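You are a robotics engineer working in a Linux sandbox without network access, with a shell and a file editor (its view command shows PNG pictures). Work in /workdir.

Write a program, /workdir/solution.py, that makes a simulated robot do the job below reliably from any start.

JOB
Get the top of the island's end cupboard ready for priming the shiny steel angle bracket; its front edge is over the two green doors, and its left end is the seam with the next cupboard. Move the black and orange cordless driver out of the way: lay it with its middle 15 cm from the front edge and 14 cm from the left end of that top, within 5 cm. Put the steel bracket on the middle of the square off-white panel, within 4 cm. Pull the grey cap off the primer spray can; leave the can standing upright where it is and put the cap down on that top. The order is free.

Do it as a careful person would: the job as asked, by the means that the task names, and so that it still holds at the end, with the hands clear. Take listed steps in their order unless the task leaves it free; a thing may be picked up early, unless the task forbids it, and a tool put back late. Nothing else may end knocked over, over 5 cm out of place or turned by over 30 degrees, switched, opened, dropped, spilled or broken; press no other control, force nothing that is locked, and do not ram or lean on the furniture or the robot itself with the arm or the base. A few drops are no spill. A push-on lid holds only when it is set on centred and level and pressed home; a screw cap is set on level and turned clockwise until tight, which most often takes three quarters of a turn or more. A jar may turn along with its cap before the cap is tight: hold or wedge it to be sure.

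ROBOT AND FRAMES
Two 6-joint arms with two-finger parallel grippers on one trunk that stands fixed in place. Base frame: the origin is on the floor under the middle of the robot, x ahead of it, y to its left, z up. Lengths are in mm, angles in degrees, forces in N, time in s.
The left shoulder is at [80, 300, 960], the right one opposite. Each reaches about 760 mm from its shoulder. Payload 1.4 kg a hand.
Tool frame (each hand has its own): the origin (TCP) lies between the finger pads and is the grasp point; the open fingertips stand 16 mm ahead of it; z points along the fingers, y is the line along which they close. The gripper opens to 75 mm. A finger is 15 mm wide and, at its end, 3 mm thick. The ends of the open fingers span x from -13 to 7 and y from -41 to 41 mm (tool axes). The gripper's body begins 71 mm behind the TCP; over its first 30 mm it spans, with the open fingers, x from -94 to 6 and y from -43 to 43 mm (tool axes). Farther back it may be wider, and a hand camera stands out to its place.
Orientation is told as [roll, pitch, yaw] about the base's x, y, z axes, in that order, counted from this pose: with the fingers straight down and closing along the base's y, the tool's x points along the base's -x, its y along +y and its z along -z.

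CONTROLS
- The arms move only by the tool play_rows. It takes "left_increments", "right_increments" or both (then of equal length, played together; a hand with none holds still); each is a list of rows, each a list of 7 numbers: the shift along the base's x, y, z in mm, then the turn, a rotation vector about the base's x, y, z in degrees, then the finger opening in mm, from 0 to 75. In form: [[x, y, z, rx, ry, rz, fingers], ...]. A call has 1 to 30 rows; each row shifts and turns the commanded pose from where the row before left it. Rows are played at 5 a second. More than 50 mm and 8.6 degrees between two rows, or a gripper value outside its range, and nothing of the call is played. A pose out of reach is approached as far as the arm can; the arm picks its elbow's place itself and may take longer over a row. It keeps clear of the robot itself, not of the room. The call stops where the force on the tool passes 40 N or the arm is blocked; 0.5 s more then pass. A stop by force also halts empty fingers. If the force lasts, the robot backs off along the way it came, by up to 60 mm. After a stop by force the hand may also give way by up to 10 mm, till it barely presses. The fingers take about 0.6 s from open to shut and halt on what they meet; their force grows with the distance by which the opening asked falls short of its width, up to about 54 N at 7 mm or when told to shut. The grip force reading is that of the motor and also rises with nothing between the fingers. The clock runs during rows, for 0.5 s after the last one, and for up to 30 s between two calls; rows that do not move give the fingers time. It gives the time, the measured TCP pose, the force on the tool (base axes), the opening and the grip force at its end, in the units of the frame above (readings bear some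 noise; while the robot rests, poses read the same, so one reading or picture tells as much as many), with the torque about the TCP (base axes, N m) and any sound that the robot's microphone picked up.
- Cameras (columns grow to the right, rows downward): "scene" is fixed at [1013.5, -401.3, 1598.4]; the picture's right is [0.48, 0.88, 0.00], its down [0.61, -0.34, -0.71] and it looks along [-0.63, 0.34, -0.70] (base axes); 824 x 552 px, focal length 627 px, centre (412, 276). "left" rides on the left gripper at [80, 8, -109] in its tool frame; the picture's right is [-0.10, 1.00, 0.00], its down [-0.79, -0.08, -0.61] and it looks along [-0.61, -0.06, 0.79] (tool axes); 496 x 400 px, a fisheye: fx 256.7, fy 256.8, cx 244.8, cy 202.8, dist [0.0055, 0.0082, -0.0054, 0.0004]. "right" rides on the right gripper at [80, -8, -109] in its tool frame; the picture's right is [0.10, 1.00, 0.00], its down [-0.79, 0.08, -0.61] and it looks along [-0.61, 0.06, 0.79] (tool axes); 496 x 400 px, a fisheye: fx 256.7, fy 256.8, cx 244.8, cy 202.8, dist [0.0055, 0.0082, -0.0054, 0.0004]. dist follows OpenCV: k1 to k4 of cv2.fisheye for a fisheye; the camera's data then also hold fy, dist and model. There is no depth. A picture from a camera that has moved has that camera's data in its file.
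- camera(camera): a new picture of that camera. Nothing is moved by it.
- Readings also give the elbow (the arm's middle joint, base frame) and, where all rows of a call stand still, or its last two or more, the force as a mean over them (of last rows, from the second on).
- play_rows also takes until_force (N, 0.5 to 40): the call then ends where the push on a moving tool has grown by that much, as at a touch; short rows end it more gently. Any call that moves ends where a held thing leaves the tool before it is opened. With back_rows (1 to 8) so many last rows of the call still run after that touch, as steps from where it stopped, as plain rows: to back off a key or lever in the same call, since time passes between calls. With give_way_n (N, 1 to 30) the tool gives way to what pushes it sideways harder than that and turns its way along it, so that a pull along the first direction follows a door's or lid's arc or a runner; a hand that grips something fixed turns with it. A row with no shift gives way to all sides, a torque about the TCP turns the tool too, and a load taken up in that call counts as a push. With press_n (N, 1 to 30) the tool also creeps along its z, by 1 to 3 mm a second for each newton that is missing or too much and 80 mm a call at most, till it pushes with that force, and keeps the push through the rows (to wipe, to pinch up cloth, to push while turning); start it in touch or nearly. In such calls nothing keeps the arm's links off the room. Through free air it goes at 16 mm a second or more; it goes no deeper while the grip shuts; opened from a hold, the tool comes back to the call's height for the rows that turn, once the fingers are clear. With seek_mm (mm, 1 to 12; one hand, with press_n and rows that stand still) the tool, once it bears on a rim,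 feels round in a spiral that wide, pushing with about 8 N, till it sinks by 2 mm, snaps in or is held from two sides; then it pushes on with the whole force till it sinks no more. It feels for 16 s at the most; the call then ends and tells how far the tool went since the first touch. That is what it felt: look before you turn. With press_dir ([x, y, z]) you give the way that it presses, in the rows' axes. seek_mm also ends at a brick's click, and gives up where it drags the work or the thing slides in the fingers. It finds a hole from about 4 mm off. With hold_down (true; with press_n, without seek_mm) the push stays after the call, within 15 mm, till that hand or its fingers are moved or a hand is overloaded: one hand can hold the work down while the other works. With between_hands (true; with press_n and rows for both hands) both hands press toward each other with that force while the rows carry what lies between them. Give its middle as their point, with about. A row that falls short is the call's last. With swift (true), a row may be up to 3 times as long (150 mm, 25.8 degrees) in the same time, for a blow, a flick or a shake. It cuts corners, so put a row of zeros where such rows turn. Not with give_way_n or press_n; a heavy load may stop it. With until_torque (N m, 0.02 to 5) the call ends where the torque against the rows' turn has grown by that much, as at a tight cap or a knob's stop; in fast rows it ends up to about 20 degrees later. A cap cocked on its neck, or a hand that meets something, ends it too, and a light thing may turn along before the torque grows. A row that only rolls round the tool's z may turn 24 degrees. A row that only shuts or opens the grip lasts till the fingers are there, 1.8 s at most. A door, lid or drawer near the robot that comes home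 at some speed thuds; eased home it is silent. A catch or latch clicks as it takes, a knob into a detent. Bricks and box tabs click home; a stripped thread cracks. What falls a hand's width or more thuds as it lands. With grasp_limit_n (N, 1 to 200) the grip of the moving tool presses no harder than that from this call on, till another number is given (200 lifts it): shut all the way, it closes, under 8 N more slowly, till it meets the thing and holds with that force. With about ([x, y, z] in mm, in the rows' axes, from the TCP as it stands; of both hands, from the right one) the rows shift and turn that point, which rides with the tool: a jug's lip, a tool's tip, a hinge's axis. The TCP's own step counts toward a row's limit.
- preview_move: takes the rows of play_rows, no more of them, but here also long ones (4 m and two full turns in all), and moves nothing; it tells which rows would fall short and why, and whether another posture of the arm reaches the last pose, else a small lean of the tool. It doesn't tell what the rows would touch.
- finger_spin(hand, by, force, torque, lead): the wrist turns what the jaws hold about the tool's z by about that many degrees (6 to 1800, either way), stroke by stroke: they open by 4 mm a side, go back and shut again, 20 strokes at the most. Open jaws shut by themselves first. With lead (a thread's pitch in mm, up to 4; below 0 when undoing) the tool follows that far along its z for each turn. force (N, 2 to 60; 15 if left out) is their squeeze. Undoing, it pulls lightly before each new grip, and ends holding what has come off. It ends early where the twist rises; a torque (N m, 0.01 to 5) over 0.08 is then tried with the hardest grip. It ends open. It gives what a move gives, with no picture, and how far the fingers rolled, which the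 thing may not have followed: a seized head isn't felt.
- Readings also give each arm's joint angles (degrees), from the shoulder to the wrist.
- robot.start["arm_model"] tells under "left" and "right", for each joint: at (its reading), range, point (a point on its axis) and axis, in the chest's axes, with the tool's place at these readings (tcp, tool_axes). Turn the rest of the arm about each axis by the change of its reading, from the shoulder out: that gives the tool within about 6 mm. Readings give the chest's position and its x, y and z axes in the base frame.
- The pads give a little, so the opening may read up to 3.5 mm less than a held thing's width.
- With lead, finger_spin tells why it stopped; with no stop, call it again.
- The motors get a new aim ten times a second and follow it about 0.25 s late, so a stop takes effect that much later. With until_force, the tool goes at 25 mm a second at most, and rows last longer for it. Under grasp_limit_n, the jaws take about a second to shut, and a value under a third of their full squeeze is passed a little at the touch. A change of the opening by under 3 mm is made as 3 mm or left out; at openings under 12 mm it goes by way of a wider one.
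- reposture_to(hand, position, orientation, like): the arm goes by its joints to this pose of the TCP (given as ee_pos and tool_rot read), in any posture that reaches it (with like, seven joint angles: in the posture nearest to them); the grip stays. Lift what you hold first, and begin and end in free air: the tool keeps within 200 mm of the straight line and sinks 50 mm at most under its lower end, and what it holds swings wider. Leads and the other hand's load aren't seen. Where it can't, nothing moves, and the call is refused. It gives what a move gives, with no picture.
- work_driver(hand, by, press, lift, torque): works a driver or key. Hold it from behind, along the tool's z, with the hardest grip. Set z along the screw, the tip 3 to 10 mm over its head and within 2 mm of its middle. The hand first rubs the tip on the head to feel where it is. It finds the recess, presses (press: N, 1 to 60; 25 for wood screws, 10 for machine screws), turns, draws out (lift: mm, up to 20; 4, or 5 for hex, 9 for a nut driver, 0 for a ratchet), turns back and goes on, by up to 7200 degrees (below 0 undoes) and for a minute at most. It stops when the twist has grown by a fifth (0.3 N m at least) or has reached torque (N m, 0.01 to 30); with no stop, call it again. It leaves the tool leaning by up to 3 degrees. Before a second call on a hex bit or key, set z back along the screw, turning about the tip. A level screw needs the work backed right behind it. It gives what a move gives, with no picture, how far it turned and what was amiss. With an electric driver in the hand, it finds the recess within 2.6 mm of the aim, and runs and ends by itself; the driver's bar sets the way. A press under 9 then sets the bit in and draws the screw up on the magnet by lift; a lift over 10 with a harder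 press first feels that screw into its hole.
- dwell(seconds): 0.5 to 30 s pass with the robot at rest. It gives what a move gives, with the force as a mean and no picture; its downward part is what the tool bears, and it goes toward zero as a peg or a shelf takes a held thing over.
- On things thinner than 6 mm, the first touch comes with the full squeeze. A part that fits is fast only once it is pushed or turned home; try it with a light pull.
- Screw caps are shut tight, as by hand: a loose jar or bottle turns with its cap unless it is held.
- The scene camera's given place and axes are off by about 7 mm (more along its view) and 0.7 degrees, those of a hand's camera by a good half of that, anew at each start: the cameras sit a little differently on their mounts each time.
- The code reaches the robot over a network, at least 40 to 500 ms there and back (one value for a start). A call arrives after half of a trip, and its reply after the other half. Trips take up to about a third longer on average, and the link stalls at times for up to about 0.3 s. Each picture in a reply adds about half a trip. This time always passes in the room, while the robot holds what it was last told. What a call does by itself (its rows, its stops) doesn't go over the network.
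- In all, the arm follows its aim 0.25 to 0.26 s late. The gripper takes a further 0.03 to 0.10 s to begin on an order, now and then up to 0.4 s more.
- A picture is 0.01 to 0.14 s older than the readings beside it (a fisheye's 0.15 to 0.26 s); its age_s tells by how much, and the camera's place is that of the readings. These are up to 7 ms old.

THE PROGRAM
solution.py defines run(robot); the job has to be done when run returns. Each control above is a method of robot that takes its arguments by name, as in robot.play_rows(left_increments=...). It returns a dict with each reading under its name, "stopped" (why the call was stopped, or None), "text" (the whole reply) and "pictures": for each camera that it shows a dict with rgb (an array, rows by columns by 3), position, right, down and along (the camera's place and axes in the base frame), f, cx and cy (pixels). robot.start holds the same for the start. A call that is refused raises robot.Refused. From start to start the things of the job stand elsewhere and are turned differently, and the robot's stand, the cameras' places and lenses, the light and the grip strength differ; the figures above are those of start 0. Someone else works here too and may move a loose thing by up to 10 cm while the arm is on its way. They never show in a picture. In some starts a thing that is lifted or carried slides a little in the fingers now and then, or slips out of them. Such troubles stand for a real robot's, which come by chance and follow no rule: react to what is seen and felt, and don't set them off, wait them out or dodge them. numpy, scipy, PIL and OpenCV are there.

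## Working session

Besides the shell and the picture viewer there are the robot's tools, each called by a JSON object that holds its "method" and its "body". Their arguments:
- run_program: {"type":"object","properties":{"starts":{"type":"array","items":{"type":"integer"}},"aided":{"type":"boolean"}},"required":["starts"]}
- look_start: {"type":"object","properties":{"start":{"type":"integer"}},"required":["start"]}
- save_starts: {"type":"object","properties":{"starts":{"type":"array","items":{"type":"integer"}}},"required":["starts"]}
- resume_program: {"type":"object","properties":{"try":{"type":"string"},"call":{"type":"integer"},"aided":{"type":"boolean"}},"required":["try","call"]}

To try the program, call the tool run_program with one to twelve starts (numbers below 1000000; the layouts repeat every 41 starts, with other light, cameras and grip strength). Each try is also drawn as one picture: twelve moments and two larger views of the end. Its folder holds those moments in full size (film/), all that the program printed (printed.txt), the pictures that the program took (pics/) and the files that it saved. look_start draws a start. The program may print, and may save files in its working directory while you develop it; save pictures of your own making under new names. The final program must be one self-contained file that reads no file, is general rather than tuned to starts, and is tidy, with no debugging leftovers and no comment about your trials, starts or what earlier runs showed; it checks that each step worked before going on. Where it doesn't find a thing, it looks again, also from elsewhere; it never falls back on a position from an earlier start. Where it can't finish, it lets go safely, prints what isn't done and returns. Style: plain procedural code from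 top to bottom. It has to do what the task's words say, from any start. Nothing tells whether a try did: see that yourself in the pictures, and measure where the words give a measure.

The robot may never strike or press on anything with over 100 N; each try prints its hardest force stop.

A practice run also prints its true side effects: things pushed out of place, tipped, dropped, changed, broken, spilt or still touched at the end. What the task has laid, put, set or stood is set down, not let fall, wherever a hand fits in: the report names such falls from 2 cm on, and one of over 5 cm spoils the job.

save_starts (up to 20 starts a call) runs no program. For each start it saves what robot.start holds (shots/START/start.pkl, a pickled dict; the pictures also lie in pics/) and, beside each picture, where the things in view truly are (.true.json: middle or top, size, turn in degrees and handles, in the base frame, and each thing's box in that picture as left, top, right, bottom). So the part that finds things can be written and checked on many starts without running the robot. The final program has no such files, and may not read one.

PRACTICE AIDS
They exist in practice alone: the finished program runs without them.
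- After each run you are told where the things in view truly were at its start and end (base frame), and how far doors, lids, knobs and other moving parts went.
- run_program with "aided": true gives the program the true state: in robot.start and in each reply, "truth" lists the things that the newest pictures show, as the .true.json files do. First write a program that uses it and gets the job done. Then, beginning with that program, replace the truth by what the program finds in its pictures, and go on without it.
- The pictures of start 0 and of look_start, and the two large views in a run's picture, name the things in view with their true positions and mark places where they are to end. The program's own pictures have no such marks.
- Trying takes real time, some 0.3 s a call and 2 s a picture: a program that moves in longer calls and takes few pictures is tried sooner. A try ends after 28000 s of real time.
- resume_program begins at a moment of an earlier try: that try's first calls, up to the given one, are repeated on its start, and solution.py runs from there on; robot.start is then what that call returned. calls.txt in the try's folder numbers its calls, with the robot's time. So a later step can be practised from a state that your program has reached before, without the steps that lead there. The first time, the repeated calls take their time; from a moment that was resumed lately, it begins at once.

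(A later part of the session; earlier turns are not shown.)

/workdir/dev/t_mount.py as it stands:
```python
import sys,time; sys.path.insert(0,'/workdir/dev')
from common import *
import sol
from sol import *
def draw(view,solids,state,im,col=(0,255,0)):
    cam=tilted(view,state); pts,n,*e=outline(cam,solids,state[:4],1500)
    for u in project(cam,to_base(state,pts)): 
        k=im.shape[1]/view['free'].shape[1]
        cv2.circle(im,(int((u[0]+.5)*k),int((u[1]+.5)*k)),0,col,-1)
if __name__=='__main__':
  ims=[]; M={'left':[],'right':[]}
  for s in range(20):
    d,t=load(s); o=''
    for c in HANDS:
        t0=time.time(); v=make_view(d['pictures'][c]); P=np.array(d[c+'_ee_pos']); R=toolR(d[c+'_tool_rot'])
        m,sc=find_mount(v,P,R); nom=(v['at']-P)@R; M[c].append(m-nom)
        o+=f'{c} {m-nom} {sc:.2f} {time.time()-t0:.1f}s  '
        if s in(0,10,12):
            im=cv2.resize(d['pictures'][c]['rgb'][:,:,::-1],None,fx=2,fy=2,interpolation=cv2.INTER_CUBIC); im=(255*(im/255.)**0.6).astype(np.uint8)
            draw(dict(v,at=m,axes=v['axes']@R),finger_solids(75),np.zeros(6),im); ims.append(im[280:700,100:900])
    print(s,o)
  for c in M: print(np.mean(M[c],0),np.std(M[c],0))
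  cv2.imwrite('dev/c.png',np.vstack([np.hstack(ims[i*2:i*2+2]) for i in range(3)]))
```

```bash
cd /workdir && cat src/f_move.py src/g_handle.py
```

```text
# ---------------------------------------------------------------- moving

WANTED_GAP, FINGER_BALLS = 32.0, 14
TURN_WORTH = np.array([1, 1, 1, 3, 3, 3])  # mm of a hand's travel that each number of a pose stands for


def gaps(job, hand, poses, balls, taking=None):
    """For each pose: the room left to the joints' limits, the other arm and each thing.
    The fingers may come close to the thing that they are taking."""
    centres, radii = arm_balls(hand, poses, balls)
    other = HANDS[hand == "left"]
    found = [5 * posture(hand, poses)[2],
             gap_between(centres, radii, *arm_balls(other, pose_of(job, other), balls_of(job, other)))]
    for name, place in job["things"].items():
        some = np.s_[FINGER_BALLS * (name == taking):-UPPER_ARM_BALLS]
        found.append((distance_from(name, place, centres[..., some, :]) - radii[some]).min(-1))
    return np.stack(found, -1)


def gap_between(centres, radii, other_centres, other_radii):
    """The least gap between each of several sets of balls and one other set, if it is small."""
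    found = np.full(centres.shape[:-1], 2 * WANTED_GAP)
    close = cKDTree(other_centres).query(centres, distance_upper_bound=150)[0] < 150
    if close.any():
        found[close] = (cdist(centres[close], other_centres) - other_radii).min(1) \
            - np.broadcast_to(radii, close.shape)[close]
    return found.min(-1)


def crowding(found):
    """A cost that grows as the gaps fall short of the wanted one, and steeply near a touch."""
    return (np.maximum(WANTED_GAP - found, 0) ** 2 / 10 + np.maximum(6 - found, 0) * 60).sum(-1)


def between(corners, count):
    """So many poses on each leg from one corner to the next, the first corner left out."""
    shares = np.linspace(0, 1, count + 1)[1:, None]
    poses = corners[..., :-1, None, :] + shares * np.diff(corners, axis=-2)[..., None, :]
    return poses.reshape(corners.shape[:-2] + (-1, 6))


def plan_route(job, hand, goal):
    """The corners of a short way to the goal that keeps clear of everything.
    What the hand holds is kept low and well over the top."""
    start, balls = pose_of(job, hand), balls_of(job, hand)
    best = np.linspace(start, goal, 4)
    crowded = crowding(gaps(job, hand, np.linspace(start, goal, 40), balls))
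    if crowded.max() <= max(crowded[0], crowded[-1]) + 1:
        return best
    spread = np.array([70, 70, 70, 25, 8, 15]) * np.array([[0], [1], [1], [0]])
    for _ in range(16):
        routes = best + job["random"].normal(size=(60, 4, 6)) * spread * job["random"].integers(2, size=(60, 4, 6))
        routes[0] = best
        poses = between(routes, 8)
        crowded = crowding(gaps(job, hand, poses, balls))
        if len(job["load"][hand]):
            over = to_local(job["things"]["top"], poses[..., :3])
            crowded += 0.1 * over[..., 2] + 3 * np.maximum(np.abs(over[..., 0] - TOP_DEPTH / 2) - 105, 0)
        length = np.linalg.norm(np.diff(routes, axis=1) * TURN_WORTH, axis=2).sum(1)
        best = routes[np.argmin(crowded.mean(1) + 0.3 * crowded.max(1) + 0.05 * length)]
        spread = spread * 0.87
    least = gaps(job, hand, np.vstack([start, between(best, 25)]), balls)
    if (least.min(0) < np.minimum(4, least[[0, -1]].min(0) - 4)).any():
        raise RuntimeError(f"no clear way for the {hand} hand")
    return best


def rows_along(poses, opening):
    """The rows from each pose to the next, and two that let the hand come to rest."""
    turns = Rotation.from_matrix(axes_of(poses))
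    steps = np.c_[np.diff(poses[:, :3], axis=0), (turns[1:] * turns[:-1].inv()).as_rotvec(degrees=True)]
    return [[*map(float, step), float(opening)] for step in np.vstack([steps, np.zeros((2, 6))])]


def play(job, paths):
    """Shifts and turns the hands as their paths (poses, by hand) do."""
    rows = {hand + "_increments": rows_along(path, job["opening"][hand]) for hand, path in paths.items()}
    for first in range(0, max(map(len, rows.values())), 30):
        job["now"] = job["robot"].play_rows(**{key: some[first:first + 30] for key, some in rows.items()})
        if job["now"]["stopped"]:
            raise RuntimeError(f"a move was stopped: {job['now']['stopped']}")


def glide(job, hand, corners, pace=20):
    """Plays straight legs between the corners, at so many mm a row."""
    path = [corners[0]]
    for corner in corners[1:]:
        rows = int(np.linalg.norm((corner - path[-1]) * TURN_WORTH) / pace) + 1
        path += list(np.linspace(path[-1], corner, rows + 1)[1:])
    play(job, {hand: np.array(path)})


def settle(job, hand, goal, within):
    """Takes out what the soft joints have left the hand short of its goal."""
    for _ in range(3):
        miss = np.linalg.norm((goal - pose_of(job, hand)) * TURN_WORTH)
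        if miss < within:
            return
        if miss > 45:
            break
        glide(job, hand, [pose_of(job, hand), goal], 8)
    if np.linalg.norm((goal - pose_of(job, hand)) * TURN_WORTH) > 12 + within:
        raise RuntimeError(f"the {hand} hand is held back")


def go_straight(job, hand, goal, within=6, pace=12):
    glide(job, hand, [pose_of(job, hand), goal], pace)
    settle(job, hand, goal, within)


def travel(job, hand, goal, within=12, pace=20):
    glide(job, hand, plan_route(job, hand, goal), pace)
    settle(job, hand, goal, within)


def set_fingers(job, hand, opening):
    """Opens or shuts the fingers and returns the width at which they halt."""
    job["opening"][hand] = opening
    play(job, {hand: np.tile(pose_of(job, hand), (2, 1))})
    return job["now"][hand + "_width"]


# ---------------------------------------------------------------- taking and laying

LIFT, STANDOFFS = 36, (105, 62, 34)
NO_LOAD = np.zeros((0, 4))
# For each thing: the opening to come with, its width in the grip, its weight, and its middle.
OPENING = {"driver": 75, "bracket": 50, "cap": 75, "can": 75}
WIDTH = {"driver": 42, "bracket": 3, "cap": 65, "can": 65}
WEIGHT = {"driver": 14, "bracket": 2.5, "cap": 0}
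MIDDLE = {"driver": (10, 14, 0), "bracket": (0, 0, 0), "cap": (0, 0, 0)}
# The poses of a hand on a thing, in the thing's frame: the driver by its handle, clear of
# the trigger, the bracket by one upright, the cap from above.
GRIPS = {"driver": grid([-2.5], [34], [31], [-90, 90], range(-16, 17, 4), [68, 75, 82]),
         "bracket": grid([-58.5, 58.5], [0], [32, 41], [-90, 90], [0], [50, 60, 70, 80]),
         "cap": grid([0], [0], [29], range(-90, 91, 15), [0], [40, 55, 70])}


def hand_pose(places, grips):
    """The hand's poses for grips on a thing at the given places."""
    position = (spin(places[..., 3]) @ grips[..., :3, None])[..., 0] + places[..., :3]
    angles = grips[..., 3:] + places[..., 3:] * (1, 0, 0)
    return np.concatenate([position, wrap(angles)], -1)


def grip_of(place, pose):
    return np.r_[to_local(place, pose[:3]), wrap(pose[3] - place[3]), pose[4:]]


def place_under(pose, grip):
    """The place on the top right below a thing that is held with the grip."""
    yaw = pose[3] - grip[3]
    return np.r_[(pose[:3] - spin(yaw) @ grip[:3])[:2], TOP_Z, yaw]


def load_balls(name, grip):
    """The balls of a held thing, in the tool frame."""
    balls = thing_balls(name)
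    return np.c_[(balls[:, :3] - grip[:3]) @ axes_of(grip), balls[:, 3]]


def reaching_cost(job, hand, name, poses):
    """How crowded it is for a hand that comes to a thing along its fingers."""
    balls = hand_balls(OPENING[name])
    return sum(crowding(gaps(job, hand, backed(poses, standoff), balls, name)) for standoff in (0, 50, STANDOFFS[0]))


def best_goal(job, hand, name, grip, yaw, spots):
    """The best place for a held thing, and its cost. Each spot is x, y, z and a cost of its own."""
    job = dict(job, things={other: place for other, place in job["things"].items() if other != name})
    turns = np.repeat(np.arange(-120, 121, 15), len(spots))
    spots = np.resize(spots, (len(turns), 4))
    places = np.c_[spots[:, :3] - spin(yaw + turns) @ MIDDLE[name], yaw + turns]
    poses, balls = hand_pose(places, grip), hand_balls(OPENING[name])
    costs = spots[:, 3] + (0.02 + 0.02 * WEIGHT[name]) * np.abs(turns)
    costs += crowding(gaps(job, hand, raised(poses, 12), np.vstack([balls, load_balls(name, grip)])))
    for some in (poses, raised(poses, LIFT), backed(poses, 80)):
        costs += crowding(gaps(job, hand, some, balls))
    return places[costs.argmin()], costs.min()


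def reach_for(job, hand, name, grip):
    """Brings the open hand round a thing in stages, each aimed by a look with its own camera."""
    place = job["things"][name]
    job["opening"][hand] = OPENING[name]
    travel(job, hand, raised(backed(hand_pose(place, grip), STANDOFFS[0]), 12))
    state, slack, tilts = np.r_[place, 0, 0], np.array([10, 10, 10, 4, 4, 4]), grid((-5, 0, 5), (-5, 0, 5))
    for standoff in (*STANDOFFS[1:], 0):
        if moved := moved_things(job):
            raise RuntimeError("no longer at its place: " + ", ".join(moved))
        seen, score = aim(take_view(job, hand), name, job["things"], state, slack, tilts)
        if score < 0.8 * FOUND or (np.abs(seen - state) > 3.5 * slack).any():
            raise RuntimeError(f"the {hand} hand does not see the {name} where it should be")
        state, slack, tilts, job["near"][hand] = seen, np.array([4, 4, 4, 2, 1.2, 1.2]), np.zeros((1, 2)), True
        pose, now = backed(hand_pose(state[:4], grip), standoff), pose_of(job, hand)[:3]
        pose = pose_from(now + spin(place[3] - state[3]) @ (pose[:3] - now),
                         turn_matrix([-state[4], -state[5], 0]) @ axes_of(pose))
        go_straight(job, hand, pose, 6 if standoff == STANDOFFS[1] else 4, 8)


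def has_hold(job, hand, name):
    return max(1, WIDTH[name] - 9) < job["now"][hand + "_width"] < WIDTH[name] + 9


def check_hold(job, hand, name):
    if not has_hold(job, hand, name):
        raise RuntimeError(f"the {name} is not properly in the {hand} hand")


def take(job, hand, name, grip):
    reach_for(job, hand, name, grip)
    job["gripped"][hand] = name
    set_fingers(job, hand, 0)
    check_hold(job, hand, name)


def take_up(job, hand, name, grip):
    """Notes that a thing now goes with the hand."""
    job["gripped"][hand], job["grips"][hand], job["load"][hand] = name, grip, load_balls(name, grip)
    job["things"].pop(name, None)


def bear(job, hand, at, start, end):
    """Changes the lifting force that a hand puts on a point."""
    steps = np.linspace(start, end, int(abs(end - start) / 1.5) + 2)
    play(job, {hand: np.array([pushing(hand, pose_of(job, hand), lift, at) for lift in steps])})


def lower_to_rest(job, hand):
    """Lowers a held thing until the hand stops following, and takes the pressure off again."""
    start, asked, lag = pose_of(job, hand), 0, 0
    while asked < 300 and lag < 10:
        glide(job, hand, [start, raised(start, -7)], 4)
        asked += 7
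        lag = asked - (start[2] - pose_of(job, hand)[2])
    glide(job, hand, [start, raised(start, lag - 1)], 4)


def let_go(job, hand):
    """Sets down what the hand carries, opens it and draws it back."""
    name, grip = job["gripped"].pop(hand, None), job["grips"].pop(hand, None)
    if grip is not None:
        job["load"][hand] = NO_LOAD
        job["things"].setdefault(name, place_under(pose_of(job, hand), grip))
        if job["now"][hand + "_width"] > 1:
            lower_to_rest(job, hand)
            bear(job, hand, to_base(place_under(pose_of(job, hand), grip), MIDDLE[name]), WEIGHT[name], 0)
    if job["opening"][hand] == 0:
        set_fingers(job, hand, OPENING.get(name, 75))
    if job["near"].pop(hand, False):
        pose = pose_of(job, hand)
        glide(job, hand, [pose, backed(pose, 30), raised(backed(pose, 85), 12)], 10)


def lay(job, hand, find_spots):
    """Carries the held thing to the best of the spots, makes sure that nothing has changed, and sets it down."""
    name, grip = job["gripped"][hand], job["grips"][hand]
    for _ in range(4):
        goal = best_goal(job, hand, name, grip, place_under(pose_of(job, hand), grip)[3], find_spots(job))[0]
        travel(job, hand, raised(hand_pose(goal, grip), LIFT), 8, 12)
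        check_hold(job, hand, name)
        moved = moved_things(job)
        if not moved:
            glide(job, hand, [pose_of(job, hand), raised(hand_pose(goal, grip), 12)], 6)
            job["things"][name] = goal
            return let_go(job, hand)
        survey(job, "scene", moved)
        if job["missing"] & set(moved):
            break
    raise RuntimeError("no longer at its place: " + ", ".join(moved))


def carry(job, name, find_spots):
    """Picks a thing up with the hand and grip that suit best, and lays it on the best of the spots."""
    place, grips, spots, plans = job["things"][name], GRIPS[name], find_spots(job), []
    for hand in HANDS:
        costs = reaching_cost(job, hand, name, hand_pose(place, grips)) + 4 * np.abs(grips[:, 4]) + 5 * grips[:, 2]
        for i in np.argsort(costs)[:4 if len(spots) > 1 else 16]:
            plans.append((costs[i] + best_goal(job, hand, name, grips[i], place[3], spots)[1], hand, grips[i]))
    _, hand, grip = min(plans, key=lambda plan: plan[0])
    take(job, hand, name, grip)
    pose = pose_of(job, hand)
    take_up(job, hand, name, grip_of(place, pose))
    bear(job, hand, to_base(place, MIDDLE[name]), 0, WEIGHT[name])
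    go_straight(job, hand, raised(pose, LIFT), 10, 8)
    check_hold(job, hand, name)
    lay(job, hand, find_spots)
```

```bash
cd /workdir && cat src/h_job.py; cat dev/build.sh dev/tail.py dev/t_scene.py dev/cache.py dev/t_top2.py dev/t_show.py dev/brief.sh dev/log.sh
```

```text
# ---------------------------------------------------------------- the job

DRIVER_GOAL = (150, -140, 0)  # from the top's front left corner
CAN_WEIGHT, TUGS = 3, (14, 19, 24, 29, 34, 39)
MOST_ATTEMPTS = 16
# Poses of the left hand, mirrored for the right: out of the scene camera's way, and looking over the top.
PARK = np.array([225, 440, 1060, 30, 0, 65.0])
LOOKOUTS = np.array([[330, 260, 1130, -20, 0, 60], [420, 130, 1140, -50, 0, 55.0]])


def mirrored(hand, pose):
    return pose * (1, SIDE[hand], 1, SIDE[hand], SIDE[hand], 1)


def driver_spot(job):
    return np.r_[to_base(job["things"]["top"], DRIVER_GOAL), 0][None]


def bracket_spot(job):
    return np.r_[job["things"]["panel"][:3] + PANEL_THICK * UP, 0][None]


def spare_spots(job):
    """Spots on the bare top: off the edges, and out of the way of the things and of the other work."""
    things = job["things"]
    local = grid(range(60, 241, 30), range(-770, -59, 30), [0])
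    spots = to_base(things["top"], local)
    costs = 0.6 * np.maximum(np.abs(local[:, 0] - TOP_DEPTH / 2) - 50, 0)
    costs += 0.5 * np.maximum(190 - np.linalg.norm(local - DRIVER_GOAL, axis=1), 0)
    for hand in job["grips"]:
        costs += 0.05 * np.linalg.norm(spots - pose_of(job, hand)[:3], axis=1)
    for name in set(things) & set(TALL + FLAT) - {"cap"}:
        costs += np.maximum(80 - distance_from(name, things[name], spots + 10 * UP), 0)
    return np.c_[spots, costs][np.argsort(costs)[:70]]


def plan_uncapping(job):
    """Which hand holds the can and which pulls the cap, and their grips."""
    can, plans = job["things"]["can"], []
    for holder, puller in (HANDS, HANDS[::-1]):
        holds = backed(grid([0], [0], [100, 108], -SIDE[holder] * np.arange(-20, 121, 10), [0], [7, 12]), 4)
        pulls = backed(grid([0], [0], [176], -SIDE[puller] * np.arange(-20, 121, 10), [0], range(18, 51, 8)), 1)
        hold_poses, pull_poses = hand_pose(can, holds), hand_pose(can, pulls)
        hold_costs = reaching_cost(job, holder, "can", hold_poses)
        pull_costs = reaching_cost(job, puller, "can", pull_poses) + 2 * np.maximum(42 - pulls[:, 5], 0)
        strained = np.array([pushing(puller, pose, 30, pose[:3]) for pose in pull_poses])
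        pull_costs += crowding(5 * posture(puller, strained)[2][:, None])
        coming = arm_balls(puller, np.array([backed(pull_poses, standoff) for standoff in (0, 50)]), hand_balls(75))
        for i in np.argsort(hold_costs)[:40]:
            apart = gap_between(*coming, *arm_balls(holder, hold_poses[i], hand_balls(WIDTH["can"])))
            costs = hold_costs[i] + pull_costs + 2 * crowding(apart.T)
            plans.append((costs.min(), holder, holds[i], puller, pulls[costs.argmin()]))
    return min(plans, key=lambda plan: plan[0])[1:]


def strain(job, poses, holder, forces):
    """Makes the hands that are held at the poses pull the can apart with each force in turn.
    Returns the force that is left on: none after a stop."""
    lifts = {hand: np.minimum(CAN_WEIGHT - 1.05 * forces, 0) if hand == holder else forces for hand in poses}
    try:
        play(job, {hand: np.array([pushing(hand, poses[hand], lift, job["things"]["can"][:3]) for lift in lifts[hand]])
                   for hand in poses})
    except RuntimeError as trouble:
        print(trouble)
        return 0
    return forces[-1]


def pull_apart(job, holder, puller):
    """Tugs ever harder while the holder pushes down. Returns whether the cap came off.
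    A light pull stays on between the tugs, so that a freed cap hangs clear above the nozzle."""
    poses = {hand: pose_of(job, hand) for hand in HANDS}
    give = pushing(puller, poses[puller], 1, poses[puller][:3])[2] - poses[puller][2]
    light, force, off = min(9.5, 60 / give), 0, False
    for peak in (0, *TUGS):
        if force and peak:
            force = strain(job, poses, holder, np.interp(range(29), (0, 10, 14, 24), (light, peak, peak, light)))
        if not force and all(has_hold(job, hand, "can") for hand in HANDS):
            force = strain(job, poses, holder, np.linspace(0, light, 9))
        rise = {hand: pose_of(job, hand)[2] - poses[hand][2] for hand in HANDS}
        gripping = all(has_hold(job, hand, "can") for hand in HANDS)
        off = gripping and min(rise[puller], rise[puller] - rise[holder]) > 28
        if off or not gripping:
            break
    if off or not has_hold(job, puller, "can"):
        del poses[puller]
    if force:
        strain(job, poses, holder, np.linspace(force, 0, 12))
    return off


def uncap(job):
    """One hand holds the can, the other pulls the cap off and stands it on the top."""
    holder, hold, puller, pull = plan_uncapping(job)
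    take(job, holder, "can", hold)
    take(job, puller, "can", pull)
    grip = grip_of(job["things"]["can"] + (0, 0, CAP_FOOT, 0), pose_of(job, puller))
    if not pull_apart(job, holder, puller):
        if has_hold(job, puller, "can") and not has_hold(job, holder, "can"):
            lower_to_rest(job, puller)
        raise RuntimeError("the cap has not come off in the hand")
    job["things"]["open can"], job["gripped"][holder] = job["things"].pop("can"), "open can"
    take_up(job, puller, "cap", grip)
    lay(job, puller, spare_spots)
    travel(job, puller, mirrored(puller, PARK))
    let_go(job, holder)


def free_hands(job):
    """Puts aside what is still being carried, and lets go with both hands."""
    for hand in list(job["grips"]):
        if has_hold(job, hand, job["gripped"][hand]):
            try:
                lay(job, hand, spare_spots)
            except RuntimeError as trouble:
                print(trouble)
    for hand in sorted(HANDS, key=lambda hand: -pose_of(job, hand)[2]):
        let_go(job, hand)


def park(job):
    for hand in HANDS:
        if np.linalg.norm((pose_of(job, hand) - mirrored(hand, PARK)) * TURN_WORTH) > 30:
            travel(job, hand, mirrored(hand, PARK), 20)


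def look_for_all(job):
    """Finds every thing afresh, from other places too if need be."""
    check_cap(job)
    job["missing"] = set()
    survey(job, "scene", ["driver", "panel", "bracket"] + (["open can", "cap"] if "open can" in job["things"] else ["can"]))
    for pose, hand in itertools.product(LOOKOUTS, HANDS):
        if job["missing"]:
            travel(job, hand, mirrored(hand, pose))
            survey(job, hand, set(job["missing"]))
            park(job)


def work_left(job):
    """The parts of the job that are not seen to be done."""
    things = {name: place for name, place in job["things"].items() if name not in job["missing"]}
    done = {"driver": False, "cap": False, "bracket": False}
    if "driver" in things:
        miss = to_base(things["driver"], MIDDLE["driver"]) - to_base(things["top"], DRIVER_GOAL)
        done["driver"] = np.linalg.norm(miss) < 22
    if "cap" in things and "open can" in things:
        done["cap"] = things["cap"][2] == TOP_Z
    if "bracket" in things and "panel" in things:
        done["bracket"] = np.linalg.norm(things["bracket"][:3] - things["panel"][:3] - PANEL_THICK * UP) < 22
    return [part for part in done if not done[part]]


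def do_part(job, part):
    things = job["things"]
    needs = {"driver": {"driver"}, "cap": {"can", "open can", "cap"}, "bracket": {"bracket", "panel"}}[part]
    if needs & job["missing"]:
        raise RuntimeError("not found: " + ", ".join(sorted(needs & job["missing"])))
    if part == "cap" and "can" in things:
        uncap(job)
    else:
        carry(job, part, {"driver": driver_spot, "cap": spare_spots, "bracket": bracket_spot}[part])


def get_bearings(job):
    """Checks the cameras against the robot's own parts and finds the top."""
    pictures = job["robot"].start["pictures"]
    for hand in HANDS:
        job["mounts"][hand] = find_hand_mount(make_view(pictures[hand]), pose_of(job, hand))[0]
    view = take_view(job, "scene")
    job["mounts"]["scene"] = find_scene_mount(view)[0]
    job["things"]["top"] = find_top(take_view(job, "scene"))[0]


def run(robot):
    job = {"robot": robot, "now": robot.start, "mounts": {"scene": {}}, "things": {"trunk": np.zeros(4)},
           "opening": dict.fromkeys(HANDS, 75), "load": dict.fromkeys(HANDS, NO_LOAD),
           "gripped": {}, "grips": {}, "near": {}, "missing": set(), "random": np.random.default_rng(0)}
    get_bearings(job)
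    survey(job, "scene", ["can", "driver", "panel", "bracket"])
    failures = {"driver": 0, "cap": 0, "bracket": 0}
    left, part = list(failures), "driver"
    for attempt in range(MOST_ATTEMPTS + 4):
        try:
            free_hands(job)
            park(job)
            look_for_all(job)
            left = work_left(job)
            if attempt >= MOST_ATTEMPTS or all(failures[part] >= 5 for part in left):
                break
            part = min(left, key=lambda part: failures[part] // 2)
            do_part(job, part)
        except (RuntimeError, robot.Refused) as trouble:
            print(f"{part}: {trouble}")
            failures[part] += 1
    print("not done: " + ", ".join(left) if left else "all done")
#!/bin/bash
cd /workdir; cat src/[a-z]_*.py > dev/sol.py; cat dev/sol.py dev/tail.py > dev/soldbg.py
if [ "$1" = dbg ]; then cp dev/soldbg.py solution.py; fi
if [ "$1" = final ]; then cp dev/sol.py solution.py; fi


# ---- development logging
import pickle as _pk, time as _tm, traceback as _tb
np.set_printoptions(precision=1, suppress=True, linewidth=200)
_T0 = _tm.process_time(); _N = [0]; _JOB = [None]
import builtins as _bi
def print(*a):
    t = " ".join(map(str, a))
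    with open("log.txt", "a") as f: f.write(t + "\n")
    if not t.startswith(("[", " ", "find_")): _bi.print(t)
def _wrap(name, after):
    f = globals()[name]
    def g(*a, **k):
        try: r = f(*a, **k)
        except RuntimeError as e:
            print("   !", name, e); raise
        after(r, *a, **k); return r
    globals()[name] = g
def _clk(job): return "[%5.1f|%3.0f]" % (job["now"]["clock"], _tm.process_time() - _T0)
def _play(r, job, paths):
    now = job["now"]
    ex = [l for l in now["text"].split("\n") if l and not l.startswith(("left_", "right_", "chest", "clock", "left joints", "right joints"))]
    for h, p in paths.items():
        print(_clk(job), "  ", h[0], len(p) - 1, pose_of(job, h), "miss", pose_of(job, h) - p[-1], "F", np.array(now.get(h + "_mean force", now[h + "_wrist_force"])), "w", now[h + "_width"], ex or "")
_wrap("play", _play)
def _view(v, job, camera):
    _JOB[0] = job; _N[0] += 1
    if _N[0] == 3: _pk.dump(job["mounts"], open("mounts.pkl", "wb"))
    with open("views.pkl", "ab") as f: _pk.dump((_N[0], camera, {k: x for k, x in job["now"].items() if k not in ("pictures", "text")}, dict(job["things"]), dict(job["load"])), f)
_wrap("take_view", _view)
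def _loc(r, view, name, centre, shifts, yaws, tilt=(0, 0)):
    if len(shifts) < 400 and r[1] < 0.66: print("      low scene look", _N[0], name, r[0], "%.2f" % r[1])
_wrap("locate", _loc)
_wrap("survey", lambda r, job, camera, names: print(_clk(job), "survey", _N[0], camera, {n: p.round(0).tolist() for n, p in job["things"].items() if n != "trunk"}, "missing", job["missing"]))
def _route(r, job, hand, goal):
    g = gaps(job, hand, between(r, 25), balls_of(job, hand)).min(0)
    print(_clk(job), "route", hand, r[1], r[2], r[3], {n: int(x) for n, x in zip(["reach", "arm", *job["things"]], g) if x < 30})
_wrap("plan_route", _route)
_wrap("plan_uncapping", lambda r, job: print(_clk(job), "plan", *r))
for _n in ("find_scene_mount", "find_hand_mount", "find_top"):
    _wrap(_n, lambda r, *a, _n=_n: print(_n, r[0] if _n != "find_scene_mount" else r[0].get("at", 0) - a[0]["at"], "%.2f" % r[1]))
_take = take
def take(job, hand, name, grip):
    print(_clk(job), "TAKE", hand, name, grip); _take(job, hand, name, grip)
_wrap("best_goal", lambda r, job, hand, name, grip, yaw, spots: hand in job["grips"] and print(_clk(job), "LAY", hand, name, grip, r[0], "%.0f" % r[1]))
_wrap("aim", lambda r, view, name, things, exp, slack, tilts: print("      hand look", _N[0], name, r[0], r[0] - exp, "%.2f" % r[1]))
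_wrap("moved_things", lambda r, job: r and print("      MOVED", _N[0], r))
"""The program's own first look, on saved starts."""
import sys,time; sys.path.insert(0,'/workdir/dev')
from common import load
import numpy as np, sol
from sol import *
np.set_printoptions(precision=0,suppress=True,linewidth=200)
NM={'driver':'cordless driver','bracket':'steel bracket','panel':'primed panel','can':'spray can'}
class Rb:
    def __init__(s,d): s.start=d
    def camera(s,camera): return s.start
SC={}
for f in ('find_top','find_scene_mount','find_hand_mount'):
    def g(*a,f=f,o=getattr(sol,f)):
        r=o(*a); SC.setdefault(f,[]).append(r[1]); return r
    setattr(sol,f,g)
def first(s):
    d,t=load(s); SC.clear()
    job={"robot":Rb(d),"now":d,"mounts":{"scene":{}},"things":{"trunk":np.zeros(4)},"opening":dict.fromkeys(HANDS,75),"load":dict.fromkeys(HANDS,NO_LOAD),"gripped":{},"grips":{},"near":{},"missing":set(),"random":np.random.default_rng(0)}
    get_bearings(job); survey(job,'scene',list(NM)); return d,t,job
if __name__=='__main__':
  for s in map(int,sys.argv[1:]):
    d,t,job=first(s); c=t['island end cupboard top']['top']; th=job['things']
    e={'top':to_base(th['top'],DRIVER_GOAL)[:2]-[c[0],c[1]+278]}
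    for n in NM:
        if n in th and NM[n] in t: e[n]=th[n][:2]-t[NM[n]]['centre'][:2]
    print(s,np.array(d['pictures']['scene']['position']),'sc %.2f %.2f %.2f'%(min(SC['find_hand_mount']),SC['find_scene_mount'][0],SC['find_top'][0]),' '.join('%.0f'%np.linalg.norm(x) for x in e.values()),job['missing'] or '',flush=True)
from t_scene import *
import pickle,os
ALL=[*range(20),*range(205,225),*range(246,266)]+[int(x) for x in os.listdir('/workdir/shots') if int(x)>=287]
def cached(s):
    d,t=load(s); f=f'/workdir/shots/{s}/mount.pkl'
    job={"robot":Rb(d),"now":d,"mounts":{"scene":{}},"things":{"trunk":np.zeros(4)},"load":dict.fromkeys(HANDS,NO_LOAD),"gripped":{},"missing":set()}
    if not os.path.exists(f): pickle.dump(find_scene_mount(take_view(job,'scene'))[0],open(f,'wb'))
    job['mounts']['scene']=pickle.load(open(f,'rb')); c=t['island end cupboard top']['top']
    return d,t,job,np.array([c[0]-150,c[1]+418,870,0.])
from cache import *
def top_scores(view,clip,gain,yaw=0):
    xs, ys = np.arange(100.0, 900, 2), np.arange(-900.0, 900, 2)
    flat = np.dstack([*np.meshgrid(xs, ys, indexing="ij"), np.full((len(xs), len(ys)), TOP_Z)])
    deep, long = int(TOP_DEPTH / 2), int(TOP_LENGTH / 2)
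    rows, columns = np.arange(20, len(xs) - deep - 20), np.arange(long + 20, len(ys) - 20)
    neutral, bright = np.percentile(view["tones"][..., 1], 15), np.percentile(view["tones"][..., 0], 90)
    points = flat @ spin(yaw).T
    visible = cv2.erode(in_sight(view, points).astype(np.float32), np.ones((5, 5), np.uint8))
    tones = sample(view["tones"], project(view, points))
    wood = np.clip((tones[..., 1] - neutral) / 0.07 - 1, 0, 1) * np.clip((tones[..., 0] - bright) / 0.4 + 2.2, 0, 1)
    wood = cv2.blur(wood * visible, (long, deep)); lines = []
    for axis, size in ((0, (long // 4, 1)), (1, (1, deep - 10))):
        change = np.roll(tones, 1, axis) - np.roll(tones, -1, axis)
        if clip and axis: 
            change = cv2.blur(np.clip(cv2.blur(change,(1,7)),-clip,clip) * visible[..., None], size)/(0.3+0.7*cv2.blur(visible,size))[...,None]
            change = np.tanh(edge_strength(change, np.array([0, 0, gain]))**2)
        else: change = np.tanh(edge_strength(cv2.blur(change* visible[..., None], size), np.array([0, 0, 2.0])))
        lines.append(cv2.dilate(change.astype(np.float32), np.ones((3, 3), np.uint8)))
    lengthwise, crosswise = cv2.blur(lines[0], (long * 3 // 4, 1)), lines[1]
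    terms = [(lengthwise, x, -long // 2, w) for x, w in ((0, 2), (deep - 4, 1), (deep, 1))]
    terms += [(crosswise, deep // 2, y, 0.8) for y in (9, 0, -9, 9 - long, -long)]
    terms += [(wood, deep // 2, -long // 2, 4)]
    return np.array([image[np.ix_(rows + x, columns + y)] for image, x, y, w in terms]),np.array([t[3] for t in terms]),xs[rows-3],ys[columns],tones,crosswise
if __name__=='__main__':
    cfg=[(0,0),(0.06,6),(0.1,4),(0.04,9)]; M=[]; ims=[]
    for s in ALL:
        d,t,job,top=cached(s); v=take_view(job,'scene'); row=[]
        for c in cfg:
            T,w,xs,ys,tones,cw=top_scores(v,*c); S=np.tensordot(w,T,1)/12; p=S.max(0); off=ys-top[1]
            near=np.abs(off)<11; row+=[p[near].max()-p[(~near)&(np.abs(off)<40)].max(),p[near].max()-p[np.abs(off)>=40].max(),off[near][p[near].argmax()]]
        M.append(row)
        if s in(220,248,221,258,263,2,209,254):
            j=int((top[1]+900)/2); i=int((top[0]-100)/2); ims.append(np.clip((tones[i-10:i+160,j-60:j+60,0]-np.median(tones[i:i+150,j-60:j+60,0]))*400+128,0,255).astype(np.uint8)); 
            ims.append(np.clip((tones[i-10:i+160,j-418-30:j-418+50,0]-np.median(tones[i:i+150,j-60:j+60,0]))*400+128,0,255).astype(np.uint8))
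    M=np.array(M); np.set_printoptions(precision=2)
    for k,c in enumerate(cfg):
        print(c); 
        for j in (0,1): o=np.argsort(M[:,3*k+j])[:6]; print('   ',np.array(ALL)[o],M[o,3*k+j])
        print('    off',M[:,3*k+2].mean().round(1),M[:,3*k+2].std().round(1))
    cv2.imwrite('dev/c.png',np.hstack(ims))
from t_scene import *
from t_mount import draw
ims=[]
for s in map(int,sys.argv[1:]):
    d,t,job=first(s); v=take_view(job,'scene'); im=d['pictures']['scene']['rgb'][:,:,::-1].copy(); im[v['free']<900]//=2
    c=t['island end cupboard top']['top']; rect=np.array([[0,0,0],[300,0,0],[300,-836,0],[0,-836,0]])
    for pl,col in((np.array([c[0]-150,c[1]+418,870,0]),(0,255,0)),(job['things']['top'],(0,0,255))):
        cv2.polylines(im,[project(v,to_base(pl,rect)).astype(np.int32)],True,col,1)
    for n in NM:
        if n in job['things']: draw(v,SHAPES[n],np.r_[job['things'][n],0,0],im,(255,0,255))
    cv2.putText(im,str(s),(5,20),0,0.7,(0,0,255),2); ims.append(im)
ims+=[ims[0]*0]*(len(ims)%2)
cv2.imwrite('dev/c.png',np.vstack([np.hstack(ims[i:i+2]) for i in range(0,len(ims),2)]))
#!/bin/bash
# brief.sh run : key events of every start
for d in /workdir/runs/$(printf %03d $1)_start*; do echo "== $(basename $d)"; python3 - $d <<'PY'
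import sys,re
o=[]
for l in open(sys.argv[1]+'/log.txt'):
    l=re.sub(r' +',' ',l.rstrip()).replace('[ ','[')
    if ' TAKE ' in l: m=re.match(r'\[ ?([\d.]+)\|.*TAKE (\w)\w+ (\w+) \[(.*)\]',l); o.append('\n %s %s %s dip%s:'%(m[1].split('.')[0],m[2],m[3],m[4].split()[-1]))
    elif 'hand look' in l: o.append(l.split()[-1])
    elif l.startswith('find_'): o.append(l.split()[-1])
    elif 'MOVED' in l or not l.startswith(('[',' ')): o.append('<'+l.strip()[:110]+'>')
    elif 'heard' in l: 
        h='{%s %s}'%(l[1:].split('|')[0].strip(),re.search(r"heard: ([^']*)",l)[1])
        if h not in o: o.append(h)
    elif 'survey' in l and 'set()' not in l: o.append('<%s missing %s>'%(l.split()[3],l.split('missing')[1]))
print(' '.join(o))
PY
done
#!/bin/bash
# log.sh run start [from-regex] [lines]
d=$(ls -d /workdir/runs/$(printf %03d $1)_start$2); sed -e 's/  */ /g' -e "s/\['stops so far: [0-9]*'\]//" -e 's/\[ /[/g' $d/log.txt | if [ -n "$3" ]; then grep -A${4:-30} -m1 -E "$3"; else cat; fi | cut -c1-${W:-230}
```

```bash
cd /workdir && dev/build.sh && OMP_NUM_THREADS=1 python3 dev/t_show.py 220 221 248 263 258 6 && ls shots | tr '\n' ' '; cat shots/0/pics/*scene*.true.json | head -80
```

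```text
0 1 10 11 12 13 14 15 16 17 18 19 2 205 206 207 208 209 210 211 212 213 214 215 216 217 218 219 220 221 222 223 224 246 247 248 249 250 251 252 253 254 255 256 257 258 259 260 261 262 263 264 265 3 4 5 6 7 8 9 {"time_s": 0.0, "things": [{"name": "cordless driver", "centre": [389.0, 55.0, 903.0], "size": [145.0, 66.0, 176.0], "yaw": -18.0, "tilt": 88, "foot_top_z": [866.0, 939.0], "box": [424, 218, 546, 299]}, {"name": "island end cupboard top", "top": [450.0, -43.0, 870.0], "size": [812.0, 260.0], "yaw": -90.0}, {"name": "steel bracket", "centre": [345.0, -161.0, 895.0], "size": [120.0, 50.0, 50.0], "yaw": -94.0, "tilt": 0, "foot_top_z": [870.0, 920.0], "box": [308, 252, 392, 316]}, {"name": "primed panel", "centre": [489.0, -254.0, 879.0], "size": [200.0, 200.0, 18.0], "yaw": 89.0, "tilt": 0, "foot_top_z": [870.0, 888.0], "box": [242, 304, 429, 468]}, {"name": "spray can", "centre": [576.0, -17.0, 959.0], "size": [66.0, 66.0, 179.0], "yaw": -80.0, "tilt": 0, "foot_top_z": [870.0, 1048.0], "box": [485, 294, 545, 382]}, {"name": "tool battery", "centre": [437.0, 163.0, 908.0], "size": [112.0, 74.0, 58.0], "yaw": -18.0, "tilt": 88, "foot_top_z": [869.0, 946.0], "box": [529, 210, 584, 287]}, {"name": "battery one release catch", "centre": [491.0, 143.0, 907.0], "handles": [[495.0, 146.0, 908.0]], "moves": "turns", "axis": [-0.01, -0.04, 1.0], "pivot": [486.0, 133.0, 907.0], "now": -0.0, "shut_open": [0.0, 12.0], "box": [557, 264, 573, 281]}, {"name": "cordless driver trigger", "centre": [413.0, 37.0, 902.0], "handles": [[420.0, 35.0, 902.0]], "moves": "slides", "axis": [-0.95, 0.31, 0.0], "now": -0.0, "shut_open": [0.0, 9.0], "box": [472, 260, 490, 273]}, {"name": "cordless driver direction switch", "centre": [329.0, -24.0, 899.0], "handles": [[329.0, -25.0, 899.0]],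 "moves": "slides", "axis": [0.95, -0.31, 0.0], "now": 0.0, "shut_open": [0.0, 14.0], "box": [419, 244, 426, 254]}, {"name": "cordless driver chuck", "centre": [462.0, -28.0, 900.0], "moves": "turns", "axis": [0.95, -0.31, 0.0], "pivot": [440.0, -21.0, 900.0], "now": 0.0, "shut_open": [0.0, 360.0], "box": [445, 281, 476, 338]}, {"name": "lid", "centre": [576.0, -17.0, 1043.0], "size": [66.0, 66.0, 51.0], "yaw": -80.0, "tilt": 0, "foot_top_z": [1017.0, 1068.0], "box": [495, 248, 551, 311]}]}
```

View /workdir/dev/c.png

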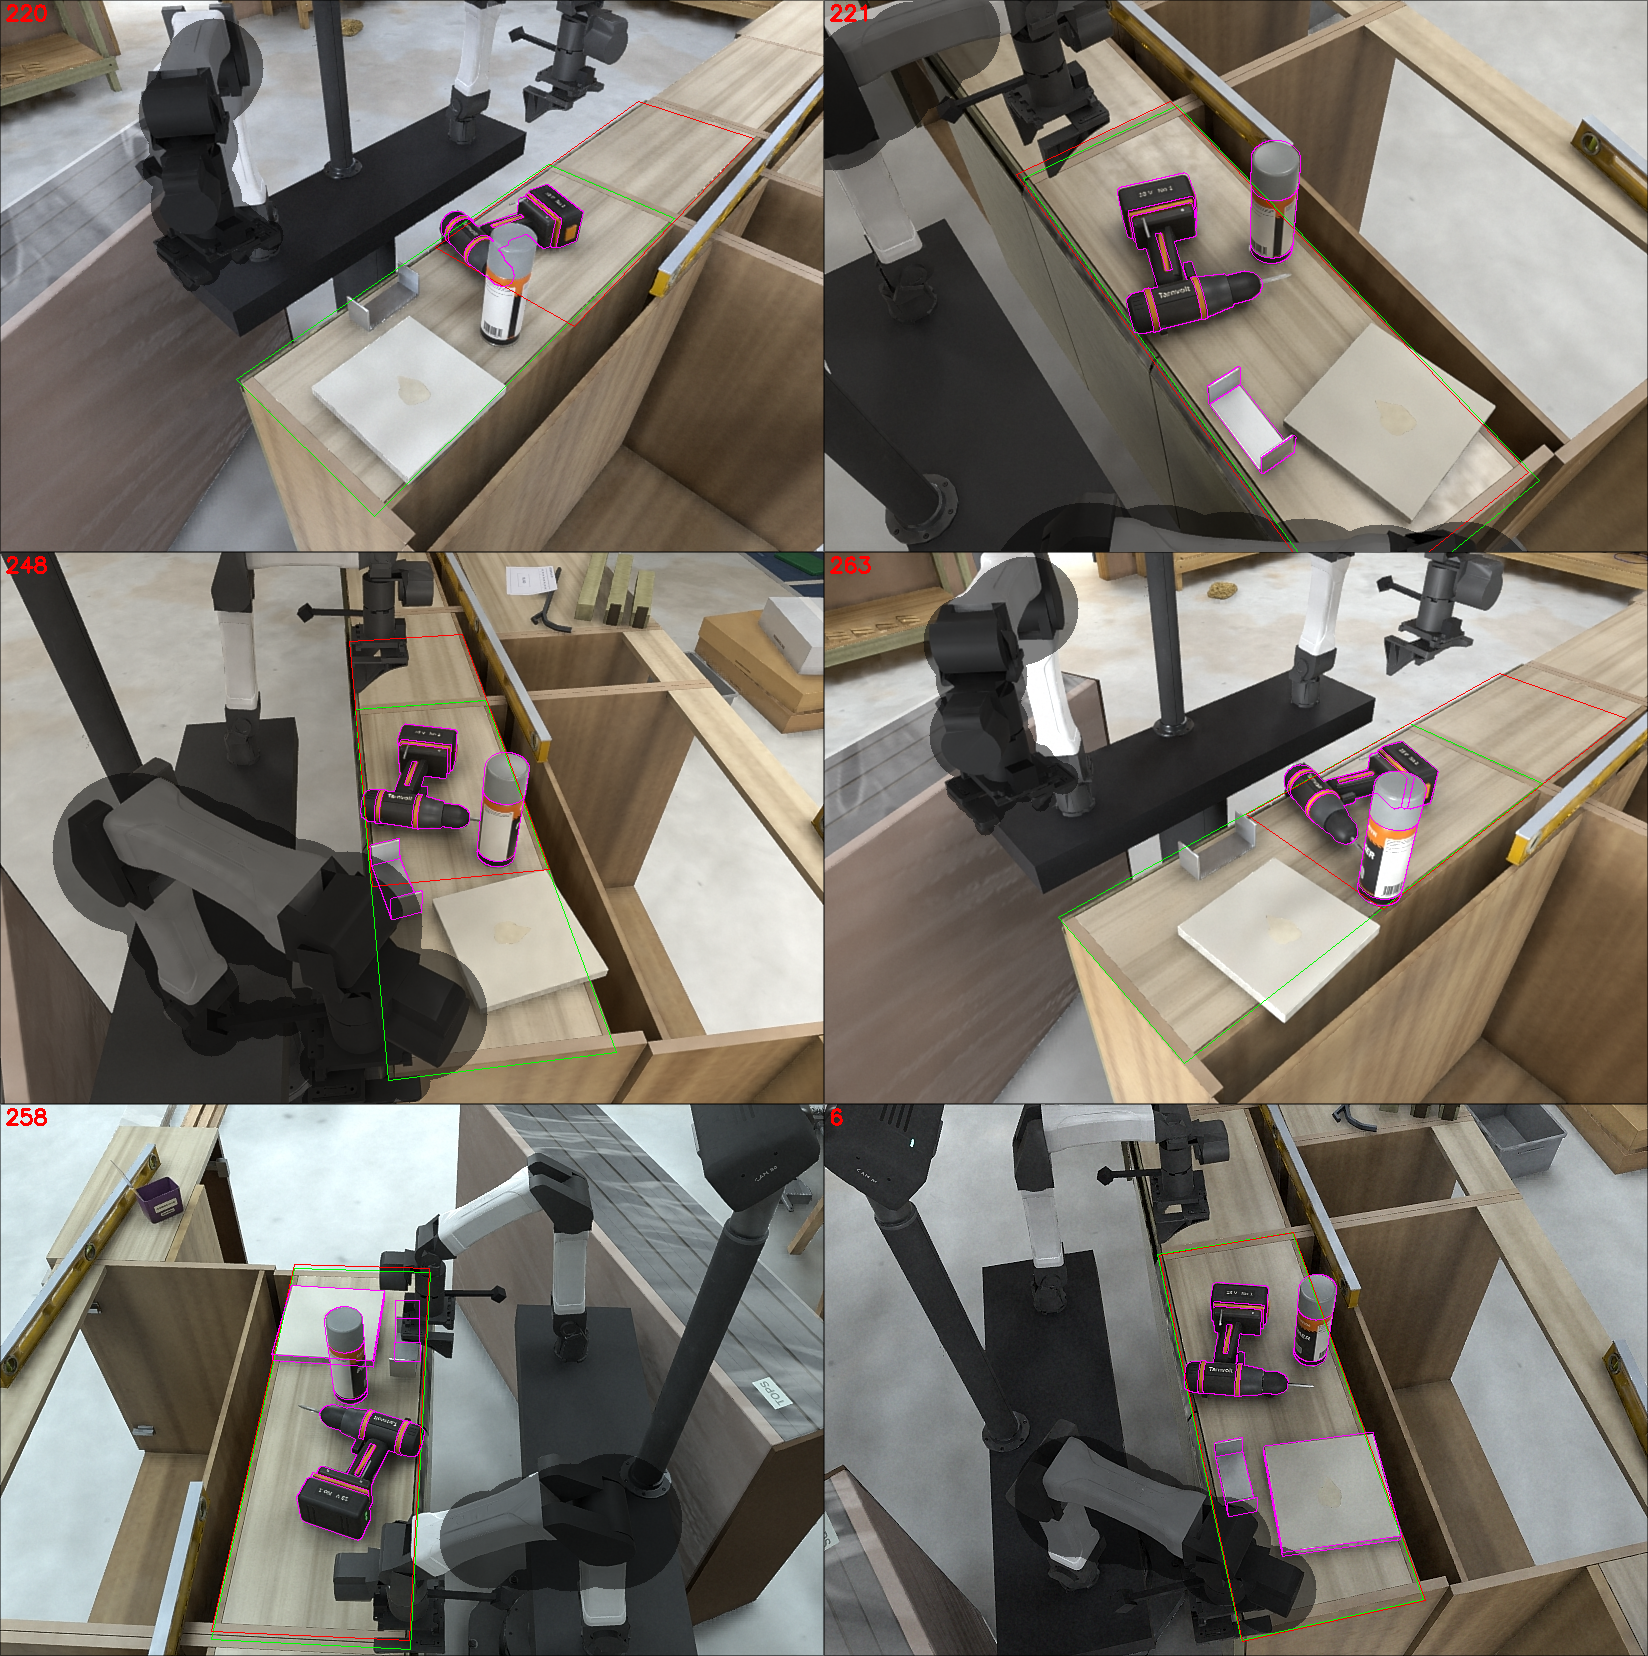

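{"method": "save_starts", "body": {"starts": [287,288,289,290,291,292,293,294,295,296,297,298,299,300,301,302,303,304,305,306]}}

```text
shots/287: start.pkl, pics/000_scene.true.json, pics/000_right.true.json, pics/000_left.true.json
shots/288: start.pkl, pics/000_scene.true.json, pics/000_right.true.json, pics/000_left.true.json
shots/289: start.pkl, pics/000_scene.true.json, pics/000_right.true.json, pics/000_left.true.json
shots/290: start.pkl, pics/000_scene.true.json, pics/000_right.true.json, pics/000_left.true.json
shots/291: start.pkl, pics/000_scene.true.json, pics/000_right.true.json, pics/000_left.true.json
shots/292: start.pkl, pics/000_scene.true.json, pics/000_right.true.json, pics/000_left.true.json
shots/293: start.pkl, pics/000_scene.true.json, pics/000_right.true.json, pics/000_left.true.json
shots/294: start.pkl, pics/000_scene.true.json, pics/000_right.true.json, pics/000_left.true.json
shots/295: start.pkl, pics/000_scene.true.json, pics/000_right.true.json, pics/000_left.true.json
shots/296: start.pkl, pics/000_scene.true.json, pics/000_right.true.json, pics/000_left.true.json
shots/297: start.pkl, pics/000_scene.true.json, pics/000_right.true.json, pics/000_left.true.json
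shots/298: start.pkl, pics/000_scene.true.json, pics/000_right.true.json, pics/000_left.true.json
shots/299: start.pkl, pics/000_scene.true.json, pics/000_right.true.json, pics/000_left.true.json
shots/300: start.pkl, pics/000_scene.true.json, pics/000_right.true.json, pics/000_left.true.json
shots/301: start.pkl, pics/000_scene.true.json, pics/000_right.true.json, pics/000_left.true.json
shots/302: start.pkl, pics/000_scene.true.json, pics/000_right.true.json, pics/000_left.true.json
shots/303: start.pkl, pics/000_scene.true.json, pics/000_right.true.json, pics/000_left.true.json
shots/304: start.pkl, pics/000_scene.true.json, pics/000_right.true.json, pics/000_left.true.json
shots/305: start.pkl, pics/000_scene.true.json, pics/000_right.true.json, pics/000_left.true.json
shots/306: start.pkl, pics/000_scene.true.json, pics/000_right.true.json, pics/000_left.true.json
```

{"method": "save_starts", "body": {"starts": [328,329,330,331,332,333,334,335,336,337,338,339,340,341,342,343,344,345,346,347]}}

```text
shots/328: start.pkl, pics/000_scene.true.json, pics/000_right.true.json, pics/000_left.true.json
shots/329: start.pkl, pics/000_scene.true.json, pics/000_right.true.json, pics/000_left.true.json
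shots/330: start.pkl, pics/000_scene.true.json, pics/000_right.true.json, pics/000_left.true.json
shots/331: start.pkl, pics/000_scene.true.json, pics/000_right.true.json, pics/000_left.true.json
shots/332: start.pkl, pics/000_scene.true.json, pics/000_right.true.json, pics/000_left.true.json
shots/333: start.pkl, pics/000_scene.true.json, pics/000_right.true.json, pics/000_left.true.json
shots/334: start.pkl, pics/000_scene.true.json, pics/000_right.true.json, pics/000_left.true.json
shots/335: start.pkl, pics/000_scene.true.json, pics/000_right.true.json, pics/000_left.true.json
shots/336: start.pkl, pics/000_scene.true.json, pics/000_right.true.json, pics/000_left.true.json
shots/337: start.pkl, pics/000_scene.true.json, pics/000_right.true.json, pics/000_left.true.json
shots/338: start.pkl, pics/000_scene.true.json, pics/000_right.true.json, pics/000_left.true.json
shots/339: start.pkl, pics/000_scene.true.json, pics/000_right.true.json, pics/000_left.true.json
shots/340: start.pkl, pics/000_scene.true.json, pics/000_right.true.json, pics/000_left.true.json
shots/341: start.pkl, pics/000_scene.true.json, pics/000_right.true.json, pics/000_left.true.json
shots/342: start.pkl, pics/000_scene.true.json, pics/000_right.true.json, pics/000_left.true.json
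shots/343: start.pkl, pics/000_scene.true.json, pics/000_right.true.json, pics/000_left.true.json
shots/344: start.pkl, pics/000_scene.true.json, pics/000_right.true.json, pics/000_left.true.json
shots/345: start.pkl, pics/000_scene.true.json, pics/000_right.true.json, pics/000_left.true.json
shots/346: start.pkl, pics/000_scene.true.json, pics/000_right.true.json, pics/000_left.true.json
shots/347: start.pkl, pics/000_scene.true.json, pics/000_right.true.json, pics/000_left.true.json
```

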